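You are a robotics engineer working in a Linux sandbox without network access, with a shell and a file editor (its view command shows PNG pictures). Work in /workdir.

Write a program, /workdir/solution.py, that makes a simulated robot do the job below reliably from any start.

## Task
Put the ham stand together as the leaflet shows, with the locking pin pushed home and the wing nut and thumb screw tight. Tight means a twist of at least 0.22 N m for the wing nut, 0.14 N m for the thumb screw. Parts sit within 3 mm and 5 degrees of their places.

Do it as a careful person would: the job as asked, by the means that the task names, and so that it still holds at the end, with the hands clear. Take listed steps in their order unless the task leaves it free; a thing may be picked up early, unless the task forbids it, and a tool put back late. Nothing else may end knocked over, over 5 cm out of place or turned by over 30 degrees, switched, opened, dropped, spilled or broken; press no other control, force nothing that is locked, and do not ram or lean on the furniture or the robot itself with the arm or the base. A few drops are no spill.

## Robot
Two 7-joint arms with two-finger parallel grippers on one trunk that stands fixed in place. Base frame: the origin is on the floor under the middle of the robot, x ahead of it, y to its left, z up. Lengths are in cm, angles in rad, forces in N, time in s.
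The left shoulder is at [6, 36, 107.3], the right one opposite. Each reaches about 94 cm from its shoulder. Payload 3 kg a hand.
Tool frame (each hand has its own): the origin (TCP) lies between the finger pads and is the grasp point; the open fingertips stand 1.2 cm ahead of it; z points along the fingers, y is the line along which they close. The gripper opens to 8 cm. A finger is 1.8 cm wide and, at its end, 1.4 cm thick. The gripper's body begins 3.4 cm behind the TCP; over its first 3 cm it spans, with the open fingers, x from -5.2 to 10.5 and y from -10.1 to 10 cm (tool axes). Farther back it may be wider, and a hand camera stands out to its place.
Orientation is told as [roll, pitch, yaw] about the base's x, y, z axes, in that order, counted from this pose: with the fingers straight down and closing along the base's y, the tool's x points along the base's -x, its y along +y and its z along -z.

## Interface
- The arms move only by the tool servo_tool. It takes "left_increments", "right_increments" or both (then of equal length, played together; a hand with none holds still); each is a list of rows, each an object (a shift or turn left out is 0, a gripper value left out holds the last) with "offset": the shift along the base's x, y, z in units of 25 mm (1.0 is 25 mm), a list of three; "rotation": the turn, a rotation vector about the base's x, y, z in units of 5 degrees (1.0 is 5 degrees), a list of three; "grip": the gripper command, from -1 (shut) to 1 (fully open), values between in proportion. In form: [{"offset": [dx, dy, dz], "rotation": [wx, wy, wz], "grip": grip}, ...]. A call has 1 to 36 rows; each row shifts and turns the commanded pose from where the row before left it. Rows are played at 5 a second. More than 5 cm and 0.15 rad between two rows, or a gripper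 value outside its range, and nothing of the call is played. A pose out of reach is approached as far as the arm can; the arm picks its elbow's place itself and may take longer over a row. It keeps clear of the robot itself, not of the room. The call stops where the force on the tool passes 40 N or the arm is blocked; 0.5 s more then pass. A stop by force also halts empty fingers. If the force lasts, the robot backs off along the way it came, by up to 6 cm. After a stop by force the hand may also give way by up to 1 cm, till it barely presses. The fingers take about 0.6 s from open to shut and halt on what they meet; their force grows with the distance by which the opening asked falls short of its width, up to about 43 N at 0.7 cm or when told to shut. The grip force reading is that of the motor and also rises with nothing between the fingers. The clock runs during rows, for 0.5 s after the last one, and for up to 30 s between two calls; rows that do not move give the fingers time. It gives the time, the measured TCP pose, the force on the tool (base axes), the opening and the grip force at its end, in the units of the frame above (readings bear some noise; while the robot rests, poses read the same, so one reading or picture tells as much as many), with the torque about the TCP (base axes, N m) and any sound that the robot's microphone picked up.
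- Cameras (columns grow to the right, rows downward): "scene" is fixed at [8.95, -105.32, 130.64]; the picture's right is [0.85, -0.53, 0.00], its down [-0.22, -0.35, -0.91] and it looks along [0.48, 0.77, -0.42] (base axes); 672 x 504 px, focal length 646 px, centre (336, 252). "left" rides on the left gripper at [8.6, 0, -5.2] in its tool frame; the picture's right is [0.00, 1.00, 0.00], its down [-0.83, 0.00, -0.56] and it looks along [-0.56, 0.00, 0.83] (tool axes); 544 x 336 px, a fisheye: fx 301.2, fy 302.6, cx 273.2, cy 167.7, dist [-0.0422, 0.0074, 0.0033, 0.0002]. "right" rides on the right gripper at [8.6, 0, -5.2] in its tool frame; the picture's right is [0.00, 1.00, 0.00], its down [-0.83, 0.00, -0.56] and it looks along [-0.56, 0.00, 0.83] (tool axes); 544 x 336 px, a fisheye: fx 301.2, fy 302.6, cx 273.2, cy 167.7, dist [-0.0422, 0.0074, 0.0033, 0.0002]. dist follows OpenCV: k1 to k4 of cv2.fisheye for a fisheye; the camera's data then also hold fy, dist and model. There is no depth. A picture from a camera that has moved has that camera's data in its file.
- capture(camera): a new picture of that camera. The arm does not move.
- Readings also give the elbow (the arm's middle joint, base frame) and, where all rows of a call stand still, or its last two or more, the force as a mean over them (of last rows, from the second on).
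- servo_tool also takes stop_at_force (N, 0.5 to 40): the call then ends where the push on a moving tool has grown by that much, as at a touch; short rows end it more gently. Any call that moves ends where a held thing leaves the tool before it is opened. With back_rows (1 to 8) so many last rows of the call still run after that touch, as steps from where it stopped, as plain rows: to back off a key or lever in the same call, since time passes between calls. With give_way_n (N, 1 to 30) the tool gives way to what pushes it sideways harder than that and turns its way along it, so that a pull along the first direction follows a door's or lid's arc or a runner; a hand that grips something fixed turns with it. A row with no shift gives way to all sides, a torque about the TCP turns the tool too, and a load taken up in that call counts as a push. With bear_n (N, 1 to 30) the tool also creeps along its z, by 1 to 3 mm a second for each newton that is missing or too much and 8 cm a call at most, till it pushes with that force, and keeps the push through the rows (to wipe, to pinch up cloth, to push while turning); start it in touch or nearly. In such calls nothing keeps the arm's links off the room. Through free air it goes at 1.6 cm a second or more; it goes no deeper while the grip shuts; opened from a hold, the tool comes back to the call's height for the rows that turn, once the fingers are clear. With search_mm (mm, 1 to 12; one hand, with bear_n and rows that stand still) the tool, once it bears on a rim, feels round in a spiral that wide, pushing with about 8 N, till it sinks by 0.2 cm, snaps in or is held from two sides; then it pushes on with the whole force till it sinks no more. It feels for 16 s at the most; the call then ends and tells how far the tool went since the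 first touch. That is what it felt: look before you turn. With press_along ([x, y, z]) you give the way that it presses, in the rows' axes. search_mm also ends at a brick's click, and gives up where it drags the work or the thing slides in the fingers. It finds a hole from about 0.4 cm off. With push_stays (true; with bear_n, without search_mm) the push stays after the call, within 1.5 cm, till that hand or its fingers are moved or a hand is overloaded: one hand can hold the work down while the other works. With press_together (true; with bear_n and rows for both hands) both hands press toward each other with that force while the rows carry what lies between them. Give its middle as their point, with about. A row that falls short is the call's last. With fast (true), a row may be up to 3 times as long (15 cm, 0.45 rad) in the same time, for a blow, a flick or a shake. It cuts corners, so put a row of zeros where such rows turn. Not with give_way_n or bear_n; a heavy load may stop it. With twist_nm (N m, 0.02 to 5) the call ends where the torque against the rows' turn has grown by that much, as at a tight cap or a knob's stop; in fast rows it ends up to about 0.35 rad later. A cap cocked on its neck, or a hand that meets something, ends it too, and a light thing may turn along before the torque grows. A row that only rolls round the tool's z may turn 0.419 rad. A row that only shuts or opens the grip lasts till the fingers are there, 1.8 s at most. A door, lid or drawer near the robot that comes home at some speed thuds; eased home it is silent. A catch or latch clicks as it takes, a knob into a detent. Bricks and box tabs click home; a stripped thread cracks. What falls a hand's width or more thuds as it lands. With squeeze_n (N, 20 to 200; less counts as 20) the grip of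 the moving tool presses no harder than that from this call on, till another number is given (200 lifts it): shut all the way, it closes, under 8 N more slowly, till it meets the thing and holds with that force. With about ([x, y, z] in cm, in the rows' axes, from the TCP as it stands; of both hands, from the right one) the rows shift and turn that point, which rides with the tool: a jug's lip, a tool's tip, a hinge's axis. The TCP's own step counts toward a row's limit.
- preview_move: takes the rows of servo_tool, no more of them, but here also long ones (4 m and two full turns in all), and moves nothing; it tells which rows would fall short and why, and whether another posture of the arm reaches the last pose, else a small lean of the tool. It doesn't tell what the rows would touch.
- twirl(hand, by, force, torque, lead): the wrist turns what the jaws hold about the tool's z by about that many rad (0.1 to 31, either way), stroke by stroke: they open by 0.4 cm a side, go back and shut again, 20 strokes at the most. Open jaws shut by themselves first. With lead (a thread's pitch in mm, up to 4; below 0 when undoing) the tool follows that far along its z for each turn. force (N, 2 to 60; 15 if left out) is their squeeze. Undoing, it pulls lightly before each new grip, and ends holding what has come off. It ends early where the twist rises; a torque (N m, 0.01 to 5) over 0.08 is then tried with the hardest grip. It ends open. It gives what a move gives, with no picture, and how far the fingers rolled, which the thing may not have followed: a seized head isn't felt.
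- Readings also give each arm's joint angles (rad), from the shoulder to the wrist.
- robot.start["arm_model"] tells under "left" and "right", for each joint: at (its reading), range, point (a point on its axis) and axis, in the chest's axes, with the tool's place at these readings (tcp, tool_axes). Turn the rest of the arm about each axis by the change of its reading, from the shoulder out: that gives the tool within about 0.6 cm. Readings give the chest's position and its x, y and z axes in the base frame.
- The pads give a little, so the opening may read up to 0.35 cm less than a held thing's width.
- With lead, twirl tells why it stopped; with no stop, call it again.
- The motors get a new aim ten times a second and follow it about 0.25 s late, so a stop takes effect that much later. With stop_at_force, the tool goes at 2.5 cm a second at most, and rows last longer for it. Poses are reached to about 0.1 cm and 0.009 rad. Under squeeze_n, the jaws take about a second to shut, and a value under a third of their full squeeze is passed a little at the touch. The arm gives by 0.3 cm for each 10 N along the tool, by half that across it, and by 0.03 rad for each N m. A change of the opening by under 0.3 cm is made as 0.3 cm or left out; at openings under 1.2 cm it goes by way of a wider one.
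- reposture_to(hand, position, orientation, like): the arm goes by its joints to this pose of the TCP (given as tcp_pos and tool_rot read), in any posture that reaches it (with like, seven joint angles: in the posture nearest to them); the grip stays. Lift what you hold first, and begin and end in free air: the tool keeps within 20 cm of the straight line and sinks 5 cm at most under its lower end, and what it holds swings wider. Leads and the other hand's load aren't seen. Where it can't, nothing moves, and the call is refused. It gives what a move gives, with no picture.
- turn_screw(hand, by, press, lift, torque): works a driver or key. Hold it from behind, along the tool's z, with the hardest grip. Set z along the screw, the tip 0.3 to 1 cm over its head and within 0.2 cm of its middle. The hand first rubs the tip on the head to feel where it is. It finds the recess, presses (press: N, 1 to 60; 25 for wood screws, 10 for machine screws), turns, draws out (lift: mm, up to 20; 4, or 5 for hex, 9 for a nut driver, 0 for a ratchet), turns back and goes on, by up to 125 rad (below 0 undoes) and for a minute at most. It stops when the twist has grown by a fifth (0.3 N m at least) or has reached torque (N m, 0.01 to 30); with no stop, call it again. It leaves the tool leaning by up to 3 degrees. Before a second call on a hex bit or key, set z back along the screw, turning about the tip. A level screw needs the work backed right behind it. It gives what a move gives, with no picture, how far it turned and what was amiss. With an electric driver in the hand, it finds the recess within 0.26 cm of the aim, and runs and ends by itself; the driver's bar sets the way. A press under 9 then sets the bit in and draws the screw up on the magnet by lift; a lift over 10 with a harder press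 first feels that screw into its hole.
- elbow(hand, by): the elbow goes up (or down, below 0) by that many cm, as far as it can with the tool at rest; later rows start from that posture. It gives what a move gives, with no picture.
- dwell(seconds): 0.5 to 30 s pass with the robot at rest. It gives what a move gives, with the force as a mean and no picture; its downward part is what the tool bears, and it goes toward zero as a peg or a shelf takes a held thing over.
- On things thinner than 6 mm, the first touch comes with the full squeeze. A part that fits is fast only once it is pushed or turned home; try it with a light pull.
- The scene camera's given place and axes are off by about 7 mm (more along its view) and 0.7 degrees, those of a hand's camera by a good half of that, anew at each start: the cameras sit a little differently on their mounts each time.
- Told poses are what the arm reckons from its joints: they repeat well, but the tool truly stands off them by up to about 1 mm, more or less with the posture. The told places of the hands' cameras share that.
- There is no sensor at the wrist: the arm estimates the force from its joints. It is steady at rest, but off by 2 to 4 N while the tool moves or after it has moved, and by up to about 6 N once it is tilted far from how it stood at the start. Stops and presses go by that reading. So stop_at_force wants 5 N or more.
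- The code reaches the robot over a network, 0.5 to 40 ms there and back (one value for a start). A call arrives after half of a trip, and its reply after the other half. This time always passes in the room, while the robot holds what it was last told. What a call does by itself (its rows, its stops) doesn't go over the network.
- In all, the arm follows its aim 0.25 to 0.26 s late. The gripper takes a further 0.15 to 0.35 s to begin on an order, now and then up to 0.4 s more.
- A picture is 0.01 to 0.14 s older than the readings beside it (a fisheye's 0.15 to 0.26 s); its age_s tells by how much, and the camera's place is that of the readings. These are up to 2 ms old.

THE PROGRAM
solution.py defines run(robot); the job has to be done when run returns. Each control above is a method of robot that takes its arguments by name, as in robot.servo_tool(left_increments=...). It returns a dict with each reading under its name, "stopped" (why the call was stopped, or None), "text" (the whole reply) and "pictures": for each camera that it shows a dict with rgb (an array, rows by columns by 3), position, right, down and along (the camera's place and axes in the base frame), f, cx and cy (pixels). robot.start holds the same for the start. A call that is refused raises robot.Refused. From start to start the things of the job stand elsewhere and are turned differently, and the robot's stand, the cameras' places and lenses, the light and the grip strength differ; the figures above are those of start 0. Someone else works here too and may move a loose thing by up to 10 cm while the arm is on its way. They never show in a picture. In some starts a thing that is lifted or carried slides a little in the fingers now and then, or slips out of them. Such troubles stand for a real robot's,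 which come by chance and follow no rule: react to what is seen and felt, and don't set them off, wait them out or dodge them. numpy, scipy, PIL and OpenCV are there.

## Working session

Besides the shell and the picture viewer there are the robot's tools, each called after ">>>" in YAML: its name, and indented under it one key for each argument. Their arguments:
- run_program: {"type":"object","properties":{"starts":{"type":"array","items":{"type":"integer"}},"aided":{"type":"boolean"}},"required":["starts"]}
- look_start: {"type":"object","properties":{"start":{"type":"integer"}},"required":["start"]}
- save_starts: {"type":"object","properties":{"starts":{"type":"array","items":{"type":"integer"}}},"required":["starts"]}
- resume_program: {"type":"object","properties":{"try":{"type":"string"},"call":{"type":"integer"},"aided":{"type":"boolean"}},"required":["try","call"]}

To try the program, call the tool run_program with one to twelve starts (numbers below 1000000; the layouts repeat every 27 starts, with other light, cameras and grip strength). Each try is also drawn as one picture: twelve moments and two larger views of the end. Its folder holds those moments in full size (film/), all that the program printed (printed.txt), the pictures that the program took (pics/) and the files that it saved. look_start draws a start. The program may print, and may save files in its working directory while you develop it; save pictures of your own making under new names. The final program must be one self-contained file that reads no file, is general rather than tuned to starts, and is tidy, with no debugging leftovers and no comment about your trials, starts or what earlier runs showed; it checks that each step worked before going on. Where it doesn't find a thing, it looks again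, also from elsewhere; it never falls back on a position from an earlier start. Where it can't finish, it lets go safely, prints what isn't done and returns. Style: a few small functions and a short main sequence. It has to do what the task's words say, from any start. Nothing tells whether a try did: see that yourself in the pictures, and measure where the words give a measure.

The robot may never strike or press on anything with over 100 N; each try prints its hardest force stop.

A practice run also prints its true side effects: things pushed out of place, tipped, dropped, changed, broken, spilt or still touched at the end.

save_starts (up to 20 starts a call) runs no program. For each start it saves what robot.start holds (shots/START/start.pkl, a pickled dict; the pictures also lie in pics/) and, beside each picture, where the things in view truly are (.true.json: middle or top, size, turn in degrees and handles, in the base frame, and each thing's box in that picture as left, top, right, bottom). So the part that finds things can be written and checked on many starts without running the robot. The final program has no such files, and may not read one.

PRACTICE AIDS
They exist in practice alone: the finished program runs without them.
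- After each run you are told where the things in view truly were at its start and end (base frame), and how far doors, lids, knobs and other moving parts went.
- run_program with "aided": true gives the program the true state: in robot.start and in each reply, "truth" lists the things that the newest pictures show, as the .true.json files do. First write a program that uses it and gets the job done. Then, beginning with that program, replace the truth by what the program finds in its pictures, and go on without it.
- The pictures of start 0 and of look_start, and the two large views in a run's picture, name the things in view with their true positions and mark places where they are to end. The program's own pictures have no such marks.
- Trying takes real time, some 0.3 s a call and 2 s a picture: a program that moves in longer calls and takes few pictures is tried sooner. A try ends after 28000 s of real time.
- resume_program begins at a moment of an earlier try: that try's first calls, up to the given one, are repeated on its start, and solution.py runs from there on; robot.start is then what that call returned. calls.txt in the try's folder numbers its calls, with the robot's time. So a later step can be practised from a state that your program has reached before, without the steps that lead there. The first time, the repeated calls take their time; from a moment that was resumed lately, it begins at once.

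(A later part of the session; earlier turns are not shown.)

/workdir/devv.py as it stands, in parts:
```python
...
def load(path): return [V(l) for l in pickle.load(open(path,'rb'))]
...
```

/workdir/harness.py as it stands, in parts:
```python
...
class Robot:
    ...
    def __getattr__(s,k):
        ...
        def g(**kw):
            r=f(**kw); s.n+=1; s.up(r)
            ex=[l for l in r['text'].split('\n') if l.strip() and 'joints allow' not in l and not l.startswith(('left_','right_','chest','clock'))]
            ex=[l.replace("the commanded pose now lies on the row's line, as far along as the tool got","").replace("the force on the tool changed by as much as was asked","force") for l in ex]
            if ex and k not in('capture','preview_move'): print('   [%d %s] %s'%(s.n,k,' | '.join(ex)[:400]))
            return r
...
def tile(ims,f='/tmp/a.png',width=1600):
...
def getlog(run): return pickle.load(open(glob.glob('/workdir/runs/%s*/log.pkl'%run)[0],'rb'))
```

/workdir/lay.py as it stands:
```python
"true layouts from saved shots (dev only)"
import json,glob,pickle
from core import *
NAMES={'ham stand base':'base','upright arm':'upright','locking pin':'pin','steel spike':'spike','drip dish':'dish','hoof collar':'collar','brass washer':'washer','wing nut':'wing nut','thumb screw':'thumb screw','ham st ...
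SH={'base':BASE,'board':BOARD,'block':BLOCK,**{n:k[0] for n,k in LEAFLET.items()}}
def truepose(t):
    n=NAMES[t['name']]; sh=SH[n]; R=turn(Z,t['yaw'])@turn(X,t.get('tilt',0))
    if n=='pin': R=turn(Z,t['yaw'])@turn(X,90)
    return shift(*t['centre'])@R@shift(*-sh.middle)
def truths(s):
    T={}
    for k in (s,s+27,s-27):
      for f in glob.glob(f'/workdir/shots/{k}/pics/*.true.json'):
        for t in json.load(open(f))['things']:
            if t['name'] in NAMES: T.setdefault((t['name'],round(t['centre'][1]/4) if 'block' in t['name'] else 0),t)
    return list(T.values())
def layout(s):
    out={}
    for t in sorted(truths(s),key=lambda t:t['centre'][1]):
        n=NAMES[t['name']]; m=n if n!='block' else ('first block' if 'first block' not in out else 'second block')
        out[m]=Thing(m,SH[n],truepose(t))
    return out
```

>>> run_program:
  starts: [1,2,3,6,8,9,14,17,18,21,24,26]
  aided: true

```text
start 1: the program ran to its end; ended at 63 s after 32 calls; force stops 0; side effects: none; picture: runs/027_start1/film.png
truly, at the start (base frame, cm): ham stand base middle [69.8, -33.8, 83.5], turned -92.0 degrees; upright arm middle [75.0, 17.1, 92.4], turned -90.0 degrees; locking pin middle [60.6, 2.0, 83.2], turned -90.0 degrees; cradle block middle [76.4, 2.5, 83.6], turned -90.0 degrees; cradle block middle [76.4, -5.5, 83.6], turned -90.0 degrees; steel spike middle [69.5, -7.5, 82.9], turned -90.0 degrees; drip dish middle [57.4, 10.4, 82.4], turned 94.0 degrees; hoof collar middle [67.0, 11.5, 85.3], turned -90.0 degrees; brass washer middle [58.5, -3.8, 82.4], turned -90.0 degrees; wing nut middle [69.7, 19.9, 82.1], turned 5.0 degrees; thumb screw middle [63.0, -7.5, 82.5], turned -90.0 degrees; ham stand parts board middle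 [66.5, 7.0, 81.7], turned -90.0 degrees; coffee pot middle [64.0, 38.0, 90.0], turned -40.0 degrees
truly, at the end (base frame, cm): ham stand base middle [69.8, -33.8, 83.5], turned -92.0 degrees; upright arm middle [75.0, 17.1, 92.4], turned -90.0 degrees; locking pin middle [60.6, 2.0, 83.2], turned -90.0 degrees; cradle block middle [76.4, 2.5, 83.6], turned -90.0 degrees; cradle block middle [76.4, -5.5, 83.6], turned -90.0 degrees; steel spike middle [69.5, -7.5, 82.9], turned -90.0 degrees; drip dish middle [57.4, 10.4, 82.4], turned 94.0 degrees; hoof collar middle [67.0, 11.5, 85.3], turned -90.0 degrees; brass washer middle [58.5, -3.8, 82.4], turned -90.0 degrees; wing nut middle [69.7, 19.9, 82.1], turned 5.0 degrees; thumb screw middle [63.0, -7.5, 82.5], turned -90.0 degrees; ball of churro dough middle [85.8, -44.7, 82.2], turned 180.0 degrees; ball of churro dough middle [93.0, -44.7, 82.3], turned -180.0 degrees; juice glass middle [90.0, -58.0, 83.3], turned 180.0 degrees; coffee pot middle [64.0, 38.0, 90.0], turned -40.0 degrees; small clay dish middle [90.0, -25.0, 81.8], turned 180.0 degrees
left 35 [-6.  0. 26.]
left 35 [ 3.  5. 26.]
left 35 [ -6. -11.  24.]
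left 35 [-14.  12.  20.]
right 70 [-6. -2. 26.]
right 70 [10. -8. 24.]
right 70 [-2. 13. 24.]
right 70 [ -9. -16.  20.]
63.1
real 72s

start 2: the program ran to its end; ended at 60 s after 33 calls; force stops 0; side effects: none; picture: runs/027_start2/film.png
truly, at the start (base frame, cm): ham stand base middle [67.2, -17.8, 83.5], turned 92.0 degrees; upright arm middle [77.9, 29.6, 92.4], turned 104.0 degrees; locking pin middle [60.7, 17.0, 83.2], turned -90.0 degrees; cradle block middle [76.4, 17.5, 83.6], turned -90.0 degrees; cradle block middle [76.4, 9.5, 83.6], turned -90.0 degrees; steel spike middle [69.5, 7.5, 82.9], turned -90.0 degrees; drip dish middle [58.7, 32.5, 82.4], turned -90.0 degrees; hoof collar middle [67.0, 26.5, 85.3], turned -90.0 degrees; brass washer middle [58.5, 11.2, 82.4], turned -90.0 degrees; wing nut middle [52.9, 11.0, 81.1], turned -179.0 degrees; thumb screw middle [63.0, 7.5, 82.5], turned -90.0 degrees; coffee pot middle [64.0, 53.0, 90.0], turned -40.0 degrees; ball of churro dough middle [85.8, -29.7, 82.2], turned 180.0 degrees; ham stand parts board middle [66.5, 22.0, 81.7], turned -90.0 degrees; small clay dish middle [90.0, -10.0, 81.8], turned 180.0 degrees; ball of churro dough middle [93.0, -29.8, 82.3], turned -180.0 degrees
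truly, at the end (base frame, cm): ham stand base middle [67.2, -17.8, 83.5], turned 92.0 degrees; upright arm middle [77.9, 29.6, 92.4], turned 104.0 degrees; locking pin middle [60.7, 17.0, 83.2], turned -90.0 degrees; cradle block middle [76.4, 17.5, 83.6], turned -90.0 degrees; cradle block middle [76.4, 9.5, 83.6], turned -90.0 degrees; steel spike middle [69.5, 7.5, 82.9], turned -90.0 degrees; drip dish middle [58.7, 32.5, 82.4], turned -90.0 degrees; hoof collar middle [67.0, 26.5, 85.3], turned -90.0 degrees; brass washer middle [58.5, 11.2, 82.4], turned -90.0 degrees; wing nut middle [52.9, 11.0, 81.1], turned -179.0 degrees; thumb screw middle [63.0, 7.5, 82.5], turned -90.0 degrees; ball of churro dough middle [85.8, -29.7, 82.2], turned 180.0 degrees; small clay dish middle [90.0, -10.0, 81.8], turned 180.0 degrees; coffee pot middle [64.0, 53.0, 90.0], turned -40.0 degrees; ball of churro dough middle [93.0, -29.8, 82.3], turned -180.0 degrees; ripe tomato middle [90.2, 6.1, 82.5], turned 180.0 degrees
left 41 [-6. -0. 26.]
left 41 [ -2. -13.  24.]
left 41 [ 3.  6. 26.]
left 41 [-9. 16. 20.]
right 70 [-6. -2. 26.]
right 70 [10. -8. 24.]
right 70 [12.  4. 24.]
right 70 [-7. 11. 24.]
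60.3
real 65s

start 3: the program ran to its end; ended at 64 s after 32 calls; force stops 0; side effects: none; picture: runs/027_start3/film.png
truly, at the start (base frame, cm): ham stand base middle [72.8, -27.6, 83.5], turned -90.0 degrees; upright arm middle [80.0, 22.1, 92.4], turned -90.0 degrees; locking pin middle [65.7, 7.0, 83.2], turned -90.0 degrees; cradle block middle [81.4, 7.5, 83.6], turned -90.0 degrees; cradle block middle [81.4, -0.5, 83.6], turned -90.0 degrees; steel spike middle [74.5, -2.5, 82.9], turned -90.0 degrees; drip dish middle [63.7, 22.5, 82.4], turned -90.0 degrees; hoof collar middle [72.0, 16.5, 85.3], turned -90.0 degrees; brass washer middle [63.5, 1.2, 82.4], turned -90.0 degrees; wing nut middle [58.1, -0.4, 81.1], turned 17.0 degrees; thumb screw middle [68.0, -2.5, 82.5], turned -90.0 degrees; ham stand parts board middle [71.5, 12.0, 81.7], turned -90.0 degrees; coffee pot middle [69.0, 43.0, 90.0], turned -40.0 degrees; ripe tomato middle [89.7, 3.0, 82.4], turned -150.0 degrees; ripe tomato middle [95.1, 10.2, 82.5], turned -120.0 degrees; clay dish on the table middle [95.0, 21.0, 81.8], turned 180.0 degrees
truly, at the end (base frame, cm): ham stand base middle [72.8, -27.6, 83.5], turned -90.0 degrees; upright arm middle [80.0, 22.1, 92.4], turned -90.0 degrees; locking pin middle [65.7, 7.0, 83.2], turned -90.0 degrees; cradle block middle [81.4, 7.5, 83.6], turned -90.0 degrees; cradle block middle [81.4, -0.5, 83.6], turned -90.0 degrees; steel spike middle [74.5, -2.5, 82.9], turned -90.0 degrees; drip dish middle [63.7, 22.5, 82.4], turned -90.0 degrees; hoof collar middle [72.0, 16.5, 85.3], turned -90.0 degrees; brass washer middle [63.5, 1.2, 82.4], turned -90.0 degrees; wing nut middle [58.1, -0.4, 81.1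], turned 17.0 degrees; thumb screw middle [68.0, -2.5, 82.5], turned -90.0 degrees; ball of churro dough middle [90.8, -39.7, 82.2], turned 180.0 degrees; ball of churro dough middle [98.0, -39.8, 82.3], turned -180.0 degrees; juice glass middle [95.0, -53.0, 83.3], turned 180.0 degrees; small clay dish middle [95.0, -20.0, 81.8], turned 180.0 degrees; leaflet middle [72.7, -71.4, 93.3], turned -98.0 degrees
left 35 [-6.  0. 26.]
left 35 [ 1.  6. 26.]
left 35 [ -2. -13.  24.]
left 35 [-14.  12.  20.]
right 66 [-6. -2. 26.]
right 66 [10. -8. 24.]
right 66 [-2. 13. 24.]
right 66 [ -3. -18.  20.]
64.2
real 74s

start 6: the program ran to its end; ended at 60 s after 33 calls; force stops 0; side effects: none; picture: runs/027_start6/film.png
truly, at the start (base frame, cm): ham stand base middle [71.8, -23.0, 83.5], turned -94.0 degrees; upright arm middle [96.8, 28.9, 85.2], turned 82.0 degrees; locking pin middle [65.7, 12.0, 83.2], turned -90.0 degrees; cradle block middle [81.4, 12.5, 83.6], turned -90.0 degrees; cradle block middle [81.4, 4.5, 83.6], turned -90.0 degrees; steel spike middle [74.5, 2.5, 82.9], turned -90.0 degrees; drip dish middle [59.5, 29.1, 82.4], turned -86.0 degrees; hoof collar middle [73.6, 21.8, 85.3], turned 178.0 degrees; brass washer middle [63.5, 6.2, 82.4], turned -90.0 degrees; wing nut middle [73.2, 11.0, 82.1], turned 95.0 degrees; thumb screw middle [68.0, 2.5, 82.5], turned -90.0 degrees; ham stand parts board middle [71.5, 17.0, 81.7], turned -90.0 degrees; coffee pot middle [69.0, 48.0, 90.0], turned -40.0 degrees; ripe tomato middle [89.7, 8.0, 82.4], turned -150.0 degrees; clay dish on the table middle [95.2, 25.9, 81.8], turned 179.0 degrees; ripe tomato middle [95.1, 15.2, 82.5], turned -120.0 degrees
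truly, at the end (base frame, cm): ham stand base middle [71.8, -23.0, 83.5], turned -94.0 degrees; upright arm middle [96.8, 28.9, 85.2], turned 82.0 degrees; locking pin middle [65.7, 12.0, 83.2], turned -90.0 degrees; cradle block middle [81.4, 12.5, 83.6], turned -90.0 degrees; cradle block middle [81.4, 4.5, 83.6], turned -90.0 degrees; steel spike middle [74.5, 2.5, 82.9], turned -90.0 degrees; drip dish middle [59.5, 29.1, 82.4], turned -86.0 degrees; hoof collar middle [73.6, 21.8, 85.3], turned 178.0 degrees; brass washer middle [63.5, 6.2, 82.4], turned -90.0 degrees; wing nut middle [73.2, 11.0, 82.1], turned 95.0 degrees; thumb screw middle [68.0, 2.5, 82.5], turned -90.0 degrees; ball of churro dough middle [90.8, -34.7, 82.2], turned 180.0 degrees; small clay dish middle [95.0, -15.0, 81.8], turned 180.0 degrees; ball of churro dough middle [98.0, -34.8, 82.3], turned -180.0 degrees; ripe tomato middle [95.2, 1.1, 82.5], turned 180.0 degrees; coffee pot middle [69.0, 48.0, 90.0], turned -40.0 degrees
   [1 servo_tool] head pan, tilt: [-0.052, 0.738]
   [2 servo_tool] head pan, tilt: [-0.052, 0.738]
   [3 dwell] head pan, tilt: [-0.052, 0.738]
   [5 dwell] head pan, tilt: [-0.052, 0.738]
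   [7 servo_tool] head pan, tilt: [-0.052, 0.738]
   [8 servo_tool] head pan, tilt: [-0.052, 0.738]
left 61 [-6.  0. 26.]
   [9 dwell] head pan, tilt: [-0.052, 0.738]
   [11 servo_tool] head pan, tilt: [-0.052, 0.738]
left 61 [ 7. 11. 24.]
   [12 dwell] head pan, tilt: [-0.052, 0.738]
   [14 servo_tool] head pan, tilt: [-0.052, 0.738]
left 61 [12. -4. 24.]
   [15 dwell] head pan, tilt: [-0.052, 0.738]
   [17 servo_tool] head pan, tilt: [-0.052, 0.738]
left 61 [-9. 16. 20.]
   [18 dwell] head pan, tilt: [-0.052, 0.738]
   [20 servo_tool] head pan, tilt: [-0.052, 0.738]
   [21 servo_tool] head pan, tilt: [-0.052, 0.738]
right 67 [-6. -2. 26.]
   [22 dwell] head pan, tilt: [-0.052, 0.738]
   [24 servo_tool] head pan, tilt: [-0.052, 0.738]
right 67 [10. -8. 24.]
   [25 dwell] head pan, tilt: [-0.052, 0.738]
   [27 servo_tool] head pan, tilt: [-0.052, 0.738]
right 67 [12.  4. 24.]
   [28 dwell] head pan, tilt: [-0.052, 0.738]
   [30 servo_tool] head pan, tilt: [-0.052, 0.738]
   [31 servo_tool] head pan, tilt: [-0.052, 0.738]
right 67 [-6. 11. 24.]
   [32 dwell] head pan, tilt: [-0.052, 0.738]
60.5
real 68s

start 8: the program ran to its end; ended at 62 s after 33 calls; force stops 0; side effects: none; picture: runs/027_start8/film.png
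truly, at the start (base frame, cm): ham stand base middle [71.8, -19.3, 83.5], turned -91.0 degrees; upright arm middle [76.5, 27.7, 92.4], turned 44.0 degrees; locking pin middle [60.7, 17.0, 83.2], turned -90.0 degrees; cradle block middle [76.4, 17.5, 83.6], turned -90.0 degrees; cradle block middle [76.4, 9.5, 83.6], turned -90.0 degrees; steel spike middle [69.5, 7.5, 82.9], turned -90.0 degrees; drip dish middle [58.7, 32.5, 82.4], turned -90.0 degrees; hoof collar middle [67.0, 26.5, 85.3], turned -90.0 degrees; brass washer middle [58.5, 11.2, 82.4], turned -90.0 degrees; wing nut middle [71.1, 19.5, 82.1], turned 176.0 degrees; thumb screw middle [55.6, -6.9, 81.1], turned 174.0 degrees; coffee pot middle [64.0, 53.0, 90.0], turned -40.0 degrees; ham stand parts board middle [66.5, 22.0, 81.7], turned -90.0 degrees
truly, at the end (base frame, cm): ham stand base middle [71.8, -19.3, 83.5], turned -91.0 degrees; upright arm middle [76.5, 27.7, 92.4], turned 44.0 degrees; locking pin middle [60.7, 17.0, 83.2], turned -90.0 degrees; cradle block middle [76.4, 17.5, 83.6], turned -90.0 degrees; cradle block middle [76.4, 9.5, 83.6], turned -90.0 degrees; steel spike middle [69.5, 7.5, 82.9], turned -90.0 degrees; drip dish middle [58.7, 32.5, 82.4], turned -90.0 degrees; hoof collar middle [67.0, 26.5, 85.3], turned -90.0 degrees; brass washer middle [58.5, 11.2, 82.4], turned -90.0 degrees; wing nut middle [71.1, 19.5, 82.1], turned 176.0 degrees; thumb screw middle [55.6, -6.9, 81.1], turned 174.0 degrees; ball of churro dough middle [85.8, -29.7, 82.2], turned 180.0 degrees; small clay dish middle [90.0, -10.0, 81.8], turned 180.0 degrees; ball of churro dough middle [93.0, -29.8, 82.3], turned -180.0 degrees; ripe tomato middle [90.2, 6.1, 82.5], turned 180.0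 degrees; coffee pot middle [64.0, 53.0, 90.0], turned -40.0 degrees
left 32 [-13.  -0.  24.]
left 32 [ 3.  5. 26.]
left 32 [ -2. -13.  24.]
left 32 [-9. 16. 20.]
right 62 [-6. -2. 26.]
right 62 [10. -8. 24.]
right 62 [12.  4. 24.]
right 62 [-6. 11. 24.]
62.3
real 69s

start 9: the program ran to its end; ended at 63 s after 32 calls; force stops 0; side effects: none; picture: runs/027_start9/film.png
truly, at the start (base frame, cm): ham stand base middle [70.5, -27.8, 83.5], turned -94.0 degrees; upright arm middle [80.0, 22.1, 92.4], turned -90.0 degrees; locking pin middle [65.7, 7.0, 83.2], turned -90.0 degrees; cradle block middle [81.4, 7.5, 83.6], turned -90.0 degrees; cradle block middle [81.4, -0.5, 83.6], turned -90.0 degrees; steel spike middle [74.5, -2.5, 82.9], turned -90.0 degrees; drip dish middle [59.5, 22.5, 82.4], turned 99.0 degrees; hoof collar middle [71.5, 24.8, 85.3], turned -149.0 degrees; brass washer middle [63.5, 1.2, 82.4], turned -90.0 degrees; wing nut middle [63.0, 12.5, 82.5], turned 0.0 degrees; thumb screw middle [68.0, -2.5, 82.5], turned -90.0 degrees; ham stand parts board middle [71.5, 12.0, 81.7], turned -90.0 degrees; coffee pot middle [69.0, 43.0, 90.0], turned -40.0 degrees
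truly, at the end (base frame, cm): ham stand base middle [70.5, -27.8, 83.5], turned -94.0 degrees; upright arm middle [80.0, 22.1, 92.4], turned -90.0 degrees; locking pin middle [65.7, 7.0, 83.2], turned -90.0 degrees; cradle block middle [81.4, 7.5, 83.6], turned -90.0 degrees; cradle block middle [81.4, -0.5, 83.6], turned -90.0 degrees; steel spike middle [74.5, -2.5, 82.9], turned -90.0 degrees; drip dish middle [59.5, 22.5, 82.4], turned 99.0 degrees; hoof collar middle [71.5, 24.8, 85.3], turned -149.0 degrees; brass washer middle [63.5, 1.2, 82.4], turned -90.0 degrees; wing nut middle [63.0, 12.5, 82.5], turned 0.0 degrees; thumb screw middle [68.0, -2.5, 82.5], turned -90.0 degrees; ball of churro dough middle [90.8, -39.7, 82.2], turned 180.0 degrees; ball of churro dough middle [98.0, -39.8, 82.3], turned -180.0 degrees; juice glass middle [95.0, -53.0, 83.3], turned 180.0 degrees; small clay dish middle [95.0, -20.0, 81.8], turned 180.0 degrees; coffee pot middle [69.0, 43.0, 90.0], turned -40.0 degrees
left 35 [-6. -0. 26.]
left 35 [ 1.  6. 26.]
left 35 [ -2. -13.  24.]
left 35 [-14.  12.  20.]
right 70 [-6. -2. 26.]
right 70 [10. -8. 24.]
right 70 [-2. 13. 24.]
right 70 [ -3. -18.  20.]
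62.8
real 74s

start 14: the program ran to its end; ended at 60 s after 32 calls; force stops 0; side effects: none; picture: runs/027_start14/film.png
truly, at the start (base frame, cm): ham stand base middle [65.4, -29.8, 83.5], turned -82.0 degrees; upright arm middle [80.0, 22.1, 92.4], turned -90.0 degrees; locking pin middle [65.7, 7.0, 83.2], turned -90.0 degrees; cradle block middle [81.4, 7.5, 83.6], turned -90.0 degrees; cradle block middle [81.4, -0.5, 83.6], turned -90.0 degrees; steel spike middle [74.5, -2.5, 82.9], turned -90.0 degrees; drip dish middle [61.0, 20.3, 82.4], turned 7.0 degrees; hoof collar middle [72.0, 16.5, 85.3], turned -90.0 degrees; brass washer middle [63.5, 1.2, 82.4], turned -90.0 degrees; wing nut middle [57.7, 4.4, 81.1], turned -101.0 degrees; thumb screw middle [58.2, -4.3, 81.6], turned -159.0 degrees; ham stand parts board middle [71.5, 12.0, 81.7], turned -90.0 degrees; coffee pot middle [69.0, 43.0, 90.0], turned -40.0 degrees
truly, at the end (base frame, cm): ham stand base middle [65.4, -29.8, 83.5], turned -82.0 degrees; upright arm middle [80.0, 22.1, 92.4], turned -90.0 degrees; locking pin middle [65.7, 7.0, 83.2], turned -90.0 degrees; cradle block middle [81.4, 7.5, 83.6], turned -90.0 degrees; cradle block middle [81.4, -0.5, 83.6], turned -90.0 degrees; steel spike middle [74.5, -2.5, 82.9], turned -90.0 degrees; drip dish middle [61.0, 20.3, 82.4], turned 7.0 degrees; hoof collar middle [72.0, 16.5, 85.3], turned -90.0 degrees; brass washer middle [63.5, 1.2, 82.4], turned -90.0 degrees; wing nut middle [57.7, 4.4, 81.1], turned -101.0 degrees; thumb screw middle [58.2, -4.3, 81.6], turned -159.0 degrees; coffee pot middle [69.0, 43.0, 90.0], turned -40.0 degrees; ball of churro dough middle [90.8, -39.7, 82.2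], turned 180.0 degrees; small clay dish middle [95.0, -20.0, 81.8], turned 180.0 degrees; ham stand parts board middle [71.5, 12.0, 81.7], turned -90.0 degrees; ripe tomato middle [89.7, 3.0, 82.4], turned -150.0 degrees
left 35 [-6.  0. 26.]
left 35 [ 1.  6. 26.]
left 35 [ -2. -13.  24.]
left 35 [-14.  12.  20.]
right 75 [-6. -2. 26.]
right 75 [10. -8. 24.]
right 75 [-2. 13. 24.]
right 75 [-14.  12.  20.]
59.5
real 66s

start 17: the program ran to its end; ended at 65 s after 33 calls; force stops 0; side effects: none; picture: runs/027_start17/film.png
truly, at the start (base frame, cm): ham stand base middle [69.0, -14.0, 83.5], turned -92.0 degrees; upright arm middle [80.0, 37.1, 92.4], turned -90.0 degrees; locking pin middle [65.7, 22.0, 83.2], turned -90.0 degrees; cradle block middle [81.4, 22.5, 83.6], turned -90.0 degrees; cradle block middle [81.4, 14.5, 83.6], turned -90.0 degrees; steel spike middle [58.1, 11.3, 82.3], turned 122.0 degrees; drip dish middle [63.7, 37.5, 82.4], turned -90.0 degrees; hoof collar middle [72.0, 31.5, 85.3], turned -90.0 degrees; brass washer middle [63.5, 16.2, 82.4], turned -90.0 degrees; wing nut middle [75.6, 15.4, 82.1], turned 172.0 degrees; thumb screw middle [68.0, 12.5, 82.5], turned -90.0 degrees; coffee pot middle [69.0, 58.0, 90.0], turned -40.0 degrees; ham stand parts board middle [71.5, 27.0, 81.7], turned -90.0 degrees; ball of churro dough middle [90.8, -24.7, 82.2], turned 180.0 degrees
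truly, at the end (base frame, cm): ham stand base middle [69.0, -14.0, 83.5], turned -92.0 degrees; upright arm middle [80.0, 37.1, 92.4], turned -90.0 degrees; locking pin middle [65.7, 22.0, 83.2], turned -90.0 degrees; cradle block middle [81.4, 22.5, 83.6], turned -90.0 degrees; cradle block middle [81.4, 14.5, 83.6], turned -90.0 degrees; steel spike middle [58.1, 11.3, 82.3], turned 122.0 degrees; drip dish middle [63.7, 37.5, 82.4], turned -90.0 degrees; hoof collar middle [72.0, 31.5, 85.3], turned -90.0 degrees; brass washer middle [63.5, 16.2, 82.4], turned -90.0 degrees; wing nut middle [75.6, 15.4, 82.1], turned 172.0 degrees; thumb screw middle [68.0, 12.5, 82.5], turned -90.0 degrees; ball of churro dough middle [90.8, -24.7, 82.2], turned 180.0 degrees; small clay dish middle [95.0, -5.0, 81.8], turned 180.0 degrees; ripe tomato middle [95.2, 11.1, 82.5], turned 180.0 degrees; coffee pot middle [69.0, 58.0, 90.0], turned -40.0 degrees; ripe tomato middle [89.7, 18.0, 82.4], turned -150.0 degrees
left 42 [-6. -2. 26.]
left 42 [12.  4. 24.]
left 42 [-1.  6. 26.]
left 42 [ -2. -13.  24.]
right 63 [-6. -2. 26.]
right 63 [10. -8. 24.]
right 63 [12.  4. 24.]
right 63 [-6. 11. 24.]
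64.7
real 74s

start 18: the program ran to its end; ended at 59 s after 32 calls; force stops 0; side effects: none; picture: runs/027_start18/film.png
truly, at the start (base frame, cm): ham stand base middle [62.9, -28.7, 83.5], turned -97.0 degrees; upright arm middle [75.0, 22.1, 92.4], turned -90.0 degrees; locking pin middle [60.6, 7.0, 83.2], turned -90.0 degrees; cradle block middle [76.4, 7.5, 83.6], turned -90.0 degrees; cradle block middle [76.4, -0.5, 83.6], turned -90.0 degrees; steel spike middle [69.5, -2.5, 82.9], turned -90.0 degrees; drip dish middle [58.7, 22.5, 82.4], turned -90.0 degrees; hoof collar middle [67.0, 16.5, 85.3], turned -90.0 degrees; brass washer middle [58.5, 1.2, 82.4], turned -90.0 degrees; wing nut middle [52.9, 12.1, 81.1], turned 176.0 degrees; thumb screw middle [63.0, -2.5, 82.5], turned -90.0 degrees; ham stand parts board middle [66.5, 12.0, 81.7], turned -90.0 degrees; coffee pot middle [64.0, 43.0, 90.0], turned -40.0 degrees; ripe tomato middle [84.7, 3.0, 82.4], turned -150.0 degrees; ripe tomato middle [90.1, 10.2, 82.5], turned -120.0 degrees; clay dish on the table middle [90.0, 21.0, 81.8], turned 180.0 degrees
truly, at the end (base frame, cm): ham stand base middle [62.9, -28.7, 83.5], turned -97.0 degrees; upright arm middle [75.0, 22.1, 92.4], turned -90.0 degrees; locking pin middle [60.6, 7.0, 83.2], turned -90.0 degrees; cradle block middle [76.4, 7.5, 83.6], turned -90.0 degrees; cradle block middle [76.4, -0.5, 83.6], turned -90.0 degrees; steel spike middle [69.5, -2.5, 82.9], turned -90.0 degrees; drip dish middle [58.7, 22.5, 82.4], turned -90.0 degrees; hoof collar middle [67.0, 16.5, 85.3], turned -90.0 degrees; brass washer middle [58.5, 1.2, 82.4], turned -90.0 degrees; wing nut middle [52.9, 12.1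, 81.1], turned 176.0 degrees; thumb screw middle [63.0, -2.5, 82.5], turned -90.0 degrees; coffee pot middle [64.0, 43.0, 90.0], turned -40.0 degrees; ball of churro dough middle [85.8, -39.7, 82.2], turned 180.0 degrees; small clay dish middle [90.0, -20.0, 81.8], turned 180.0 degrees; ham stand parts board middle [66.5, 12.0, 81.7], turned -90.0 degrees; ripe tomato middle [84.7, 3.0, 82.4], turned -150.0 degrees
left 37 [-6.  0. 26.]
left 37 [ 3.  5. 26.]
left 37 [ -6. -11.  24.]
left 37 [-14.  12.  20.]
right 77 [-6. -2. 26.]
right 77 [10. -8. 24.]
right 77 [-2. 13. 24.]
right 77 [-14.  12.  20.]
58.9
real 66s

start 21: the program ran to its end; ended at 63 s after 32 calls; force stops 0; side effects: none; picture: runs/027_start21/film.png
truly, at the start (base frame, cm): ham stand base middle [71.0, -13.1, 83.5], turned -91.0 degrees; upright arm middle [76.7, 40.2, 92.4], turned -14.0 degrees; locking pin middle [65.7, 22.0, 83.2], turned -90.0 degrees; cradle block middle [81.4, 22.5, 83.6], turned -90.0 degrees; cradle block middle [81.4, 14.5, 83.6], turned -90.0 degrees; steel spike middle [74.5, 12.5, 82.9], turned -90.0 degrees; drip dish middle [63.7, 37.5, 82.4], turned -90.0 degrees; hoof collar middle [72.0, 31.6, 85.3], turned -90.0 degrees; brass washer middle [63.5, 16.3, 82.4], turned -90.0 degrees; wing nut middle [86.5, 32.8, 80.8], turned 85.0 degrees; thumb screw middle [68.0, 12.5, 82.5], turned -90.0 degrees; ham stand parts board middle [71.5, 27.0, 81.7], turned -90.0 degrees; coffee pot middle [69.0, 58.0, 90.0], turned -40.0 degrees
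truly, at the end (base frame, cm): ham stand base middle [71.0, -13.1, 83.5], turned -91.0 degrees; upright arm middle [76.7, 40.2, 92.4], turned -14.0 degrees; locking pin middle [65.7, 22.0, 83.2], turned -90.0 degrees; cradle block middle [81.4, 22.5, 83.6], turned -90.0 degrees; cradle block middle [81.4, 14.5, 83.6], turned -90.0 degrees; steel spike middle [74.5, 12.5, 82.9], turned -90.0 degrees; drip dish middle [63.7, 37.5, 82.4], turned -90.0 degrees; hoof collar middle [72.0, 31.6, 85.3], turned -90.0 degrees; brass washer middle [63.5, 16.3, 82.4], turned -90.0 degrees; wing nut middle [86.5, 32.8, 80.8], turned 85.0 degrees; thumb screw middle [68.0, 12.5, 82.5], turned -90.0 degrees; ball of churro dough middle [90.8, -24.7, 82.2], turned 180.0 degrees; ball of churro dough middle [98.0, -24.7, 82.3], turned -180.0 degrees; juice glass middle [95.0, -38.0, 83.3], turned 180.0 degrees; small clay dish middle [95.0, -5.0, 81.8], turned 180.0 degrees; coffee pot middle [69.0, 58.0, 90.0], turned -40.0 degrees
left 40 [-5. -4. 26.]
left 40 [ 6. 11. 24.]
left 40 [10. -8. 24.]
left 40 [-5.  4. 26.]
right 64 [-12.  -4.  24.]
right 64 [ 5. -4. 26.]
right 64 [-6. 11. 24.]
right 64 [ -3. -18.  20.]
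63.4
real 70s

start 24: the program ran to its end; ended at 72 s after 34 calls; force stops 0; side effects: none; picture: runs/027_start24/film.png
truly, at the start (base frame, cm): ham stand base middle [61.7, -24.6, 83.5], turned -96.0 degrees; upright arm middle [75.5, 23.4, 92.4], turned 93.0 degrees; locking pin middle [60.7, 12.0, 83.2], turned -90.0 degrees; cradle block middle [76.4, 12.5, 83.6], turned -90.0 degrees; cradle block middle [76.4, 4.5, 83.6], turned -90.0 degrees; steel spike middle [53.0, -0.5, 82.3], turned -52.0 degrees; drip dish middle [58.7, 27.5, 82.4], turned -90.0 degrees; hoof collar middle [68.1, 21.3, 85.3], turned -87.0 degrees; brass washer middle [58.5, 6.2, 82.4], turned -90.0 degrees; wing nut middle [58.0, 17.5, 82.5], turned 0.0 degrees; thumb screw middle [63.0, 2.5, 82.5], turned -90.0 degrees; coffee pot middle [64.0, 48.0, 90.0], turned -40.0 degrees; ham stand parts board middle [66.5, 17.0, 81.7], turned -90.0 degrees; ball of churro dough middle [85.8, -34.7, 82.2], turned 180.0 degrees; vitamin tablet middle [80.0, 49.0, 80.3], turned -155.0 degrees; clay dish on the table middle [90.0, 26.0, 81.8], turned 180.0 degrees
truly, at the end (base frame, cm): ham stand base middle [61.7, -24.6, 83.5], turned -96.0 degrees; upright arm middle [75.5, 23.4, 92.4], turned 93.0 degrees; locking pin middle [60.7, 12.0, 83.2], turned -90.0 degrees; cradle block middle [76.4, 12.5, 83.6], turned -90.0 degrees; cradle block middle [76.4, 4.5, 83.6], turned -90.0 degrees; steel spike middle [53.0, -0.5, 82.3], turned -52.0 degrees; drip dish middle [58.7, 27.5, 82.4], turned -90.0 degrees; hoof collar middle [68.1, 21.3, 85.3], turned -87.0 degrees; brass washer middle [58.5, 6.2, 82.4], turned -90.0 degrees; wing nut middle [58.0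, 17.5, 82.5], turned 0.0 degrees; thumb screw middle [63.0, 2.5, 82.5], turned -90.0 degrees; coffee pot middle [64.0, 48.0, 90.0], turned -40.0 degrees; ball of churro dough middle [85.8, -34.7, 82.2], turned 180.0 degrees; small clay dish middle [90.0, -15.0, 81.8], turned 180.0 degrees; ball of churro dough middle [93.0, -34.8, 82.3], turned -180.0 degrees; ripe tomato middle [90.2, 1.1, 82.5], turned 180.0 degrees
left 29 [-13.  -0.  24.]
left 29 [ 3.  6. 26.]
left 29 [ -2. -13.  24.]
left 29 [ 6. -2. 26.]
right 75 [-6. -2. 26.]
right 75 [10. -8. 24.]
right 75 [12.  4. 24.]
right 75 [-7. 11. 24.]
72.1
real 81s

start 26: the program ran to its end; ended at 70 s after 33 calls; force stops 0; side effects: none; picture: runs/027_start26/film.png
truly, at the start (base frame, cm): ham stand base middle [74.3, -34.4, 83.5], turned -83.0 degrees; upright arm middle [80.0, 17.1, 92.4], turned -90.0 degrees; locking pin middle [65.6, 2.0, 83.2], turned -90.0 degrees; cradle block middle [81.4, 2.5, 83.6], turned -90.0 degrees; cradle block middle [81.4, -5.5, 83.6], turned -90.0 degrees; steel spike middle [74.5, -7.5, 82.9], turned -90.0 degrees; drip dish middle [63.7, 17.5, 82.4], turned -90.0 degrees; hoof collar middle [72.0, 11.5, 85.3], turned -90.0 degrees; brass washer middle [63.5, -3.8, 82.4], turned -90.0 degrees; wing nut middle [61.9, 6.8, 82.1], turned -131.0 degrees; thumb screw middle [58.5, -7.9, 81.7], turned 170.0 degrees; coffee pot middle [69.0, 38.0, 90.0], turned -40.0 degrees; ham stand parts board middle [71.5, 7.0, 81.7], turned -90.0 degrees
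truly, at the end (base frame, cm): ham stand base middle [74.3, -34.4, 83.5], turned -83.0 degrees; upright arm middle [80.0, 17.1, 92.4], turned -90.0 degrees; locking pin middle [65.6, 2.0, 83.2], turned -90.0 degrees; cradle block middle [81.4, 2.5, 83.6], turned -90.0 degrees; cradle block middle [81.4, -5.5, 83.6], turned -90.0 degrees; steel spike middle [74.5, -7.5, 82.9], turned -90.0 degrees; drip dish middle [63.7, 17.5, 82.4], turned -90.0 degrees; hoof collar middle [72.0, 11.5, 85.3], turned -90.0 degrees; brass washer middle [63.5, -3.8, 82.4], turned -90.0 degrees; wing nut middle [61.9, 6.8, 82.1], turned -131.0 degrees; thumb screw middle [58.5, -7.9, 81.7], turned 170.0 degrees; ball of churro dough middle [90.8, -44.7, 82.2], turned 180.0 degrees; ball of churro dough middle [98.0, -44.7, 82.3], turned -180.0 degrees; juice glass middle [95.0, -58.0, 83.3], turned 180.0 degrees; small clay dish middle [95.0, -25.0, 81.8], turned 180.0 degrees; coffee pot middle [69.0, 38.0, 90.0], turned -40.0 degrees
left 34 [-12.   4.  24.]
left 34 [ 5.  4. 26.]
left 34 [ -6. -11.  24.]
left 34 [ 6. -2. 26.]
right 62 [-6. -2. 26.]
right 62 [10. -8. 24.]
right 62 [-2. 13. 24.]
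right 62 [ -9. -16.  20.]
70.1
real 81s
```

```bash
cd /workdir; ls runs | tail -13; tail -qn2 runs/02[7-9]*/printed.txt runs/03*/printed.txt | tr '\n' ' '
```

```text
026_start37
027_start1
027_start14
027_start17
027_start18
027_start2
027_start21
027_start24
027_start26
027_start3
027_start6
027_start8
027_start9
63.1 real 72s 59.5 real 66s 64.7 real 74s 58.9 real 66s 60.3 real 65s 63.4 real 70s 72.1 real 81s 70.1 real 81s 64.2 real 74s 60.5 real 68s 62.3 real 69s 62.8 real 74s tail: cannot open 'runs/03*/printed.txt' for reading: No such file or directory
```

```bash
cd /workdir
sed -i "s/not l.startswith(('left_','right_','chest','clock'))/not l.startswith(('left_','right_','chest','clock','head'))/" harness.py
python - <<'EOF'
from harness import *
from PIL import Image
ims=[]
for s in (3,6,21,26):
    L=getlog('027_start%d/../027_start%d'%(s,s)) if 0 else pickle.load(open('runs/027_start%d/log.pkl'%s,'rb'))
    ims+=[Image.fromarray(L[i]['lens']['rgb']) for i in (0,1,3)]
tile(ims,width=1640)
EOF
```

```text
(no output)
```

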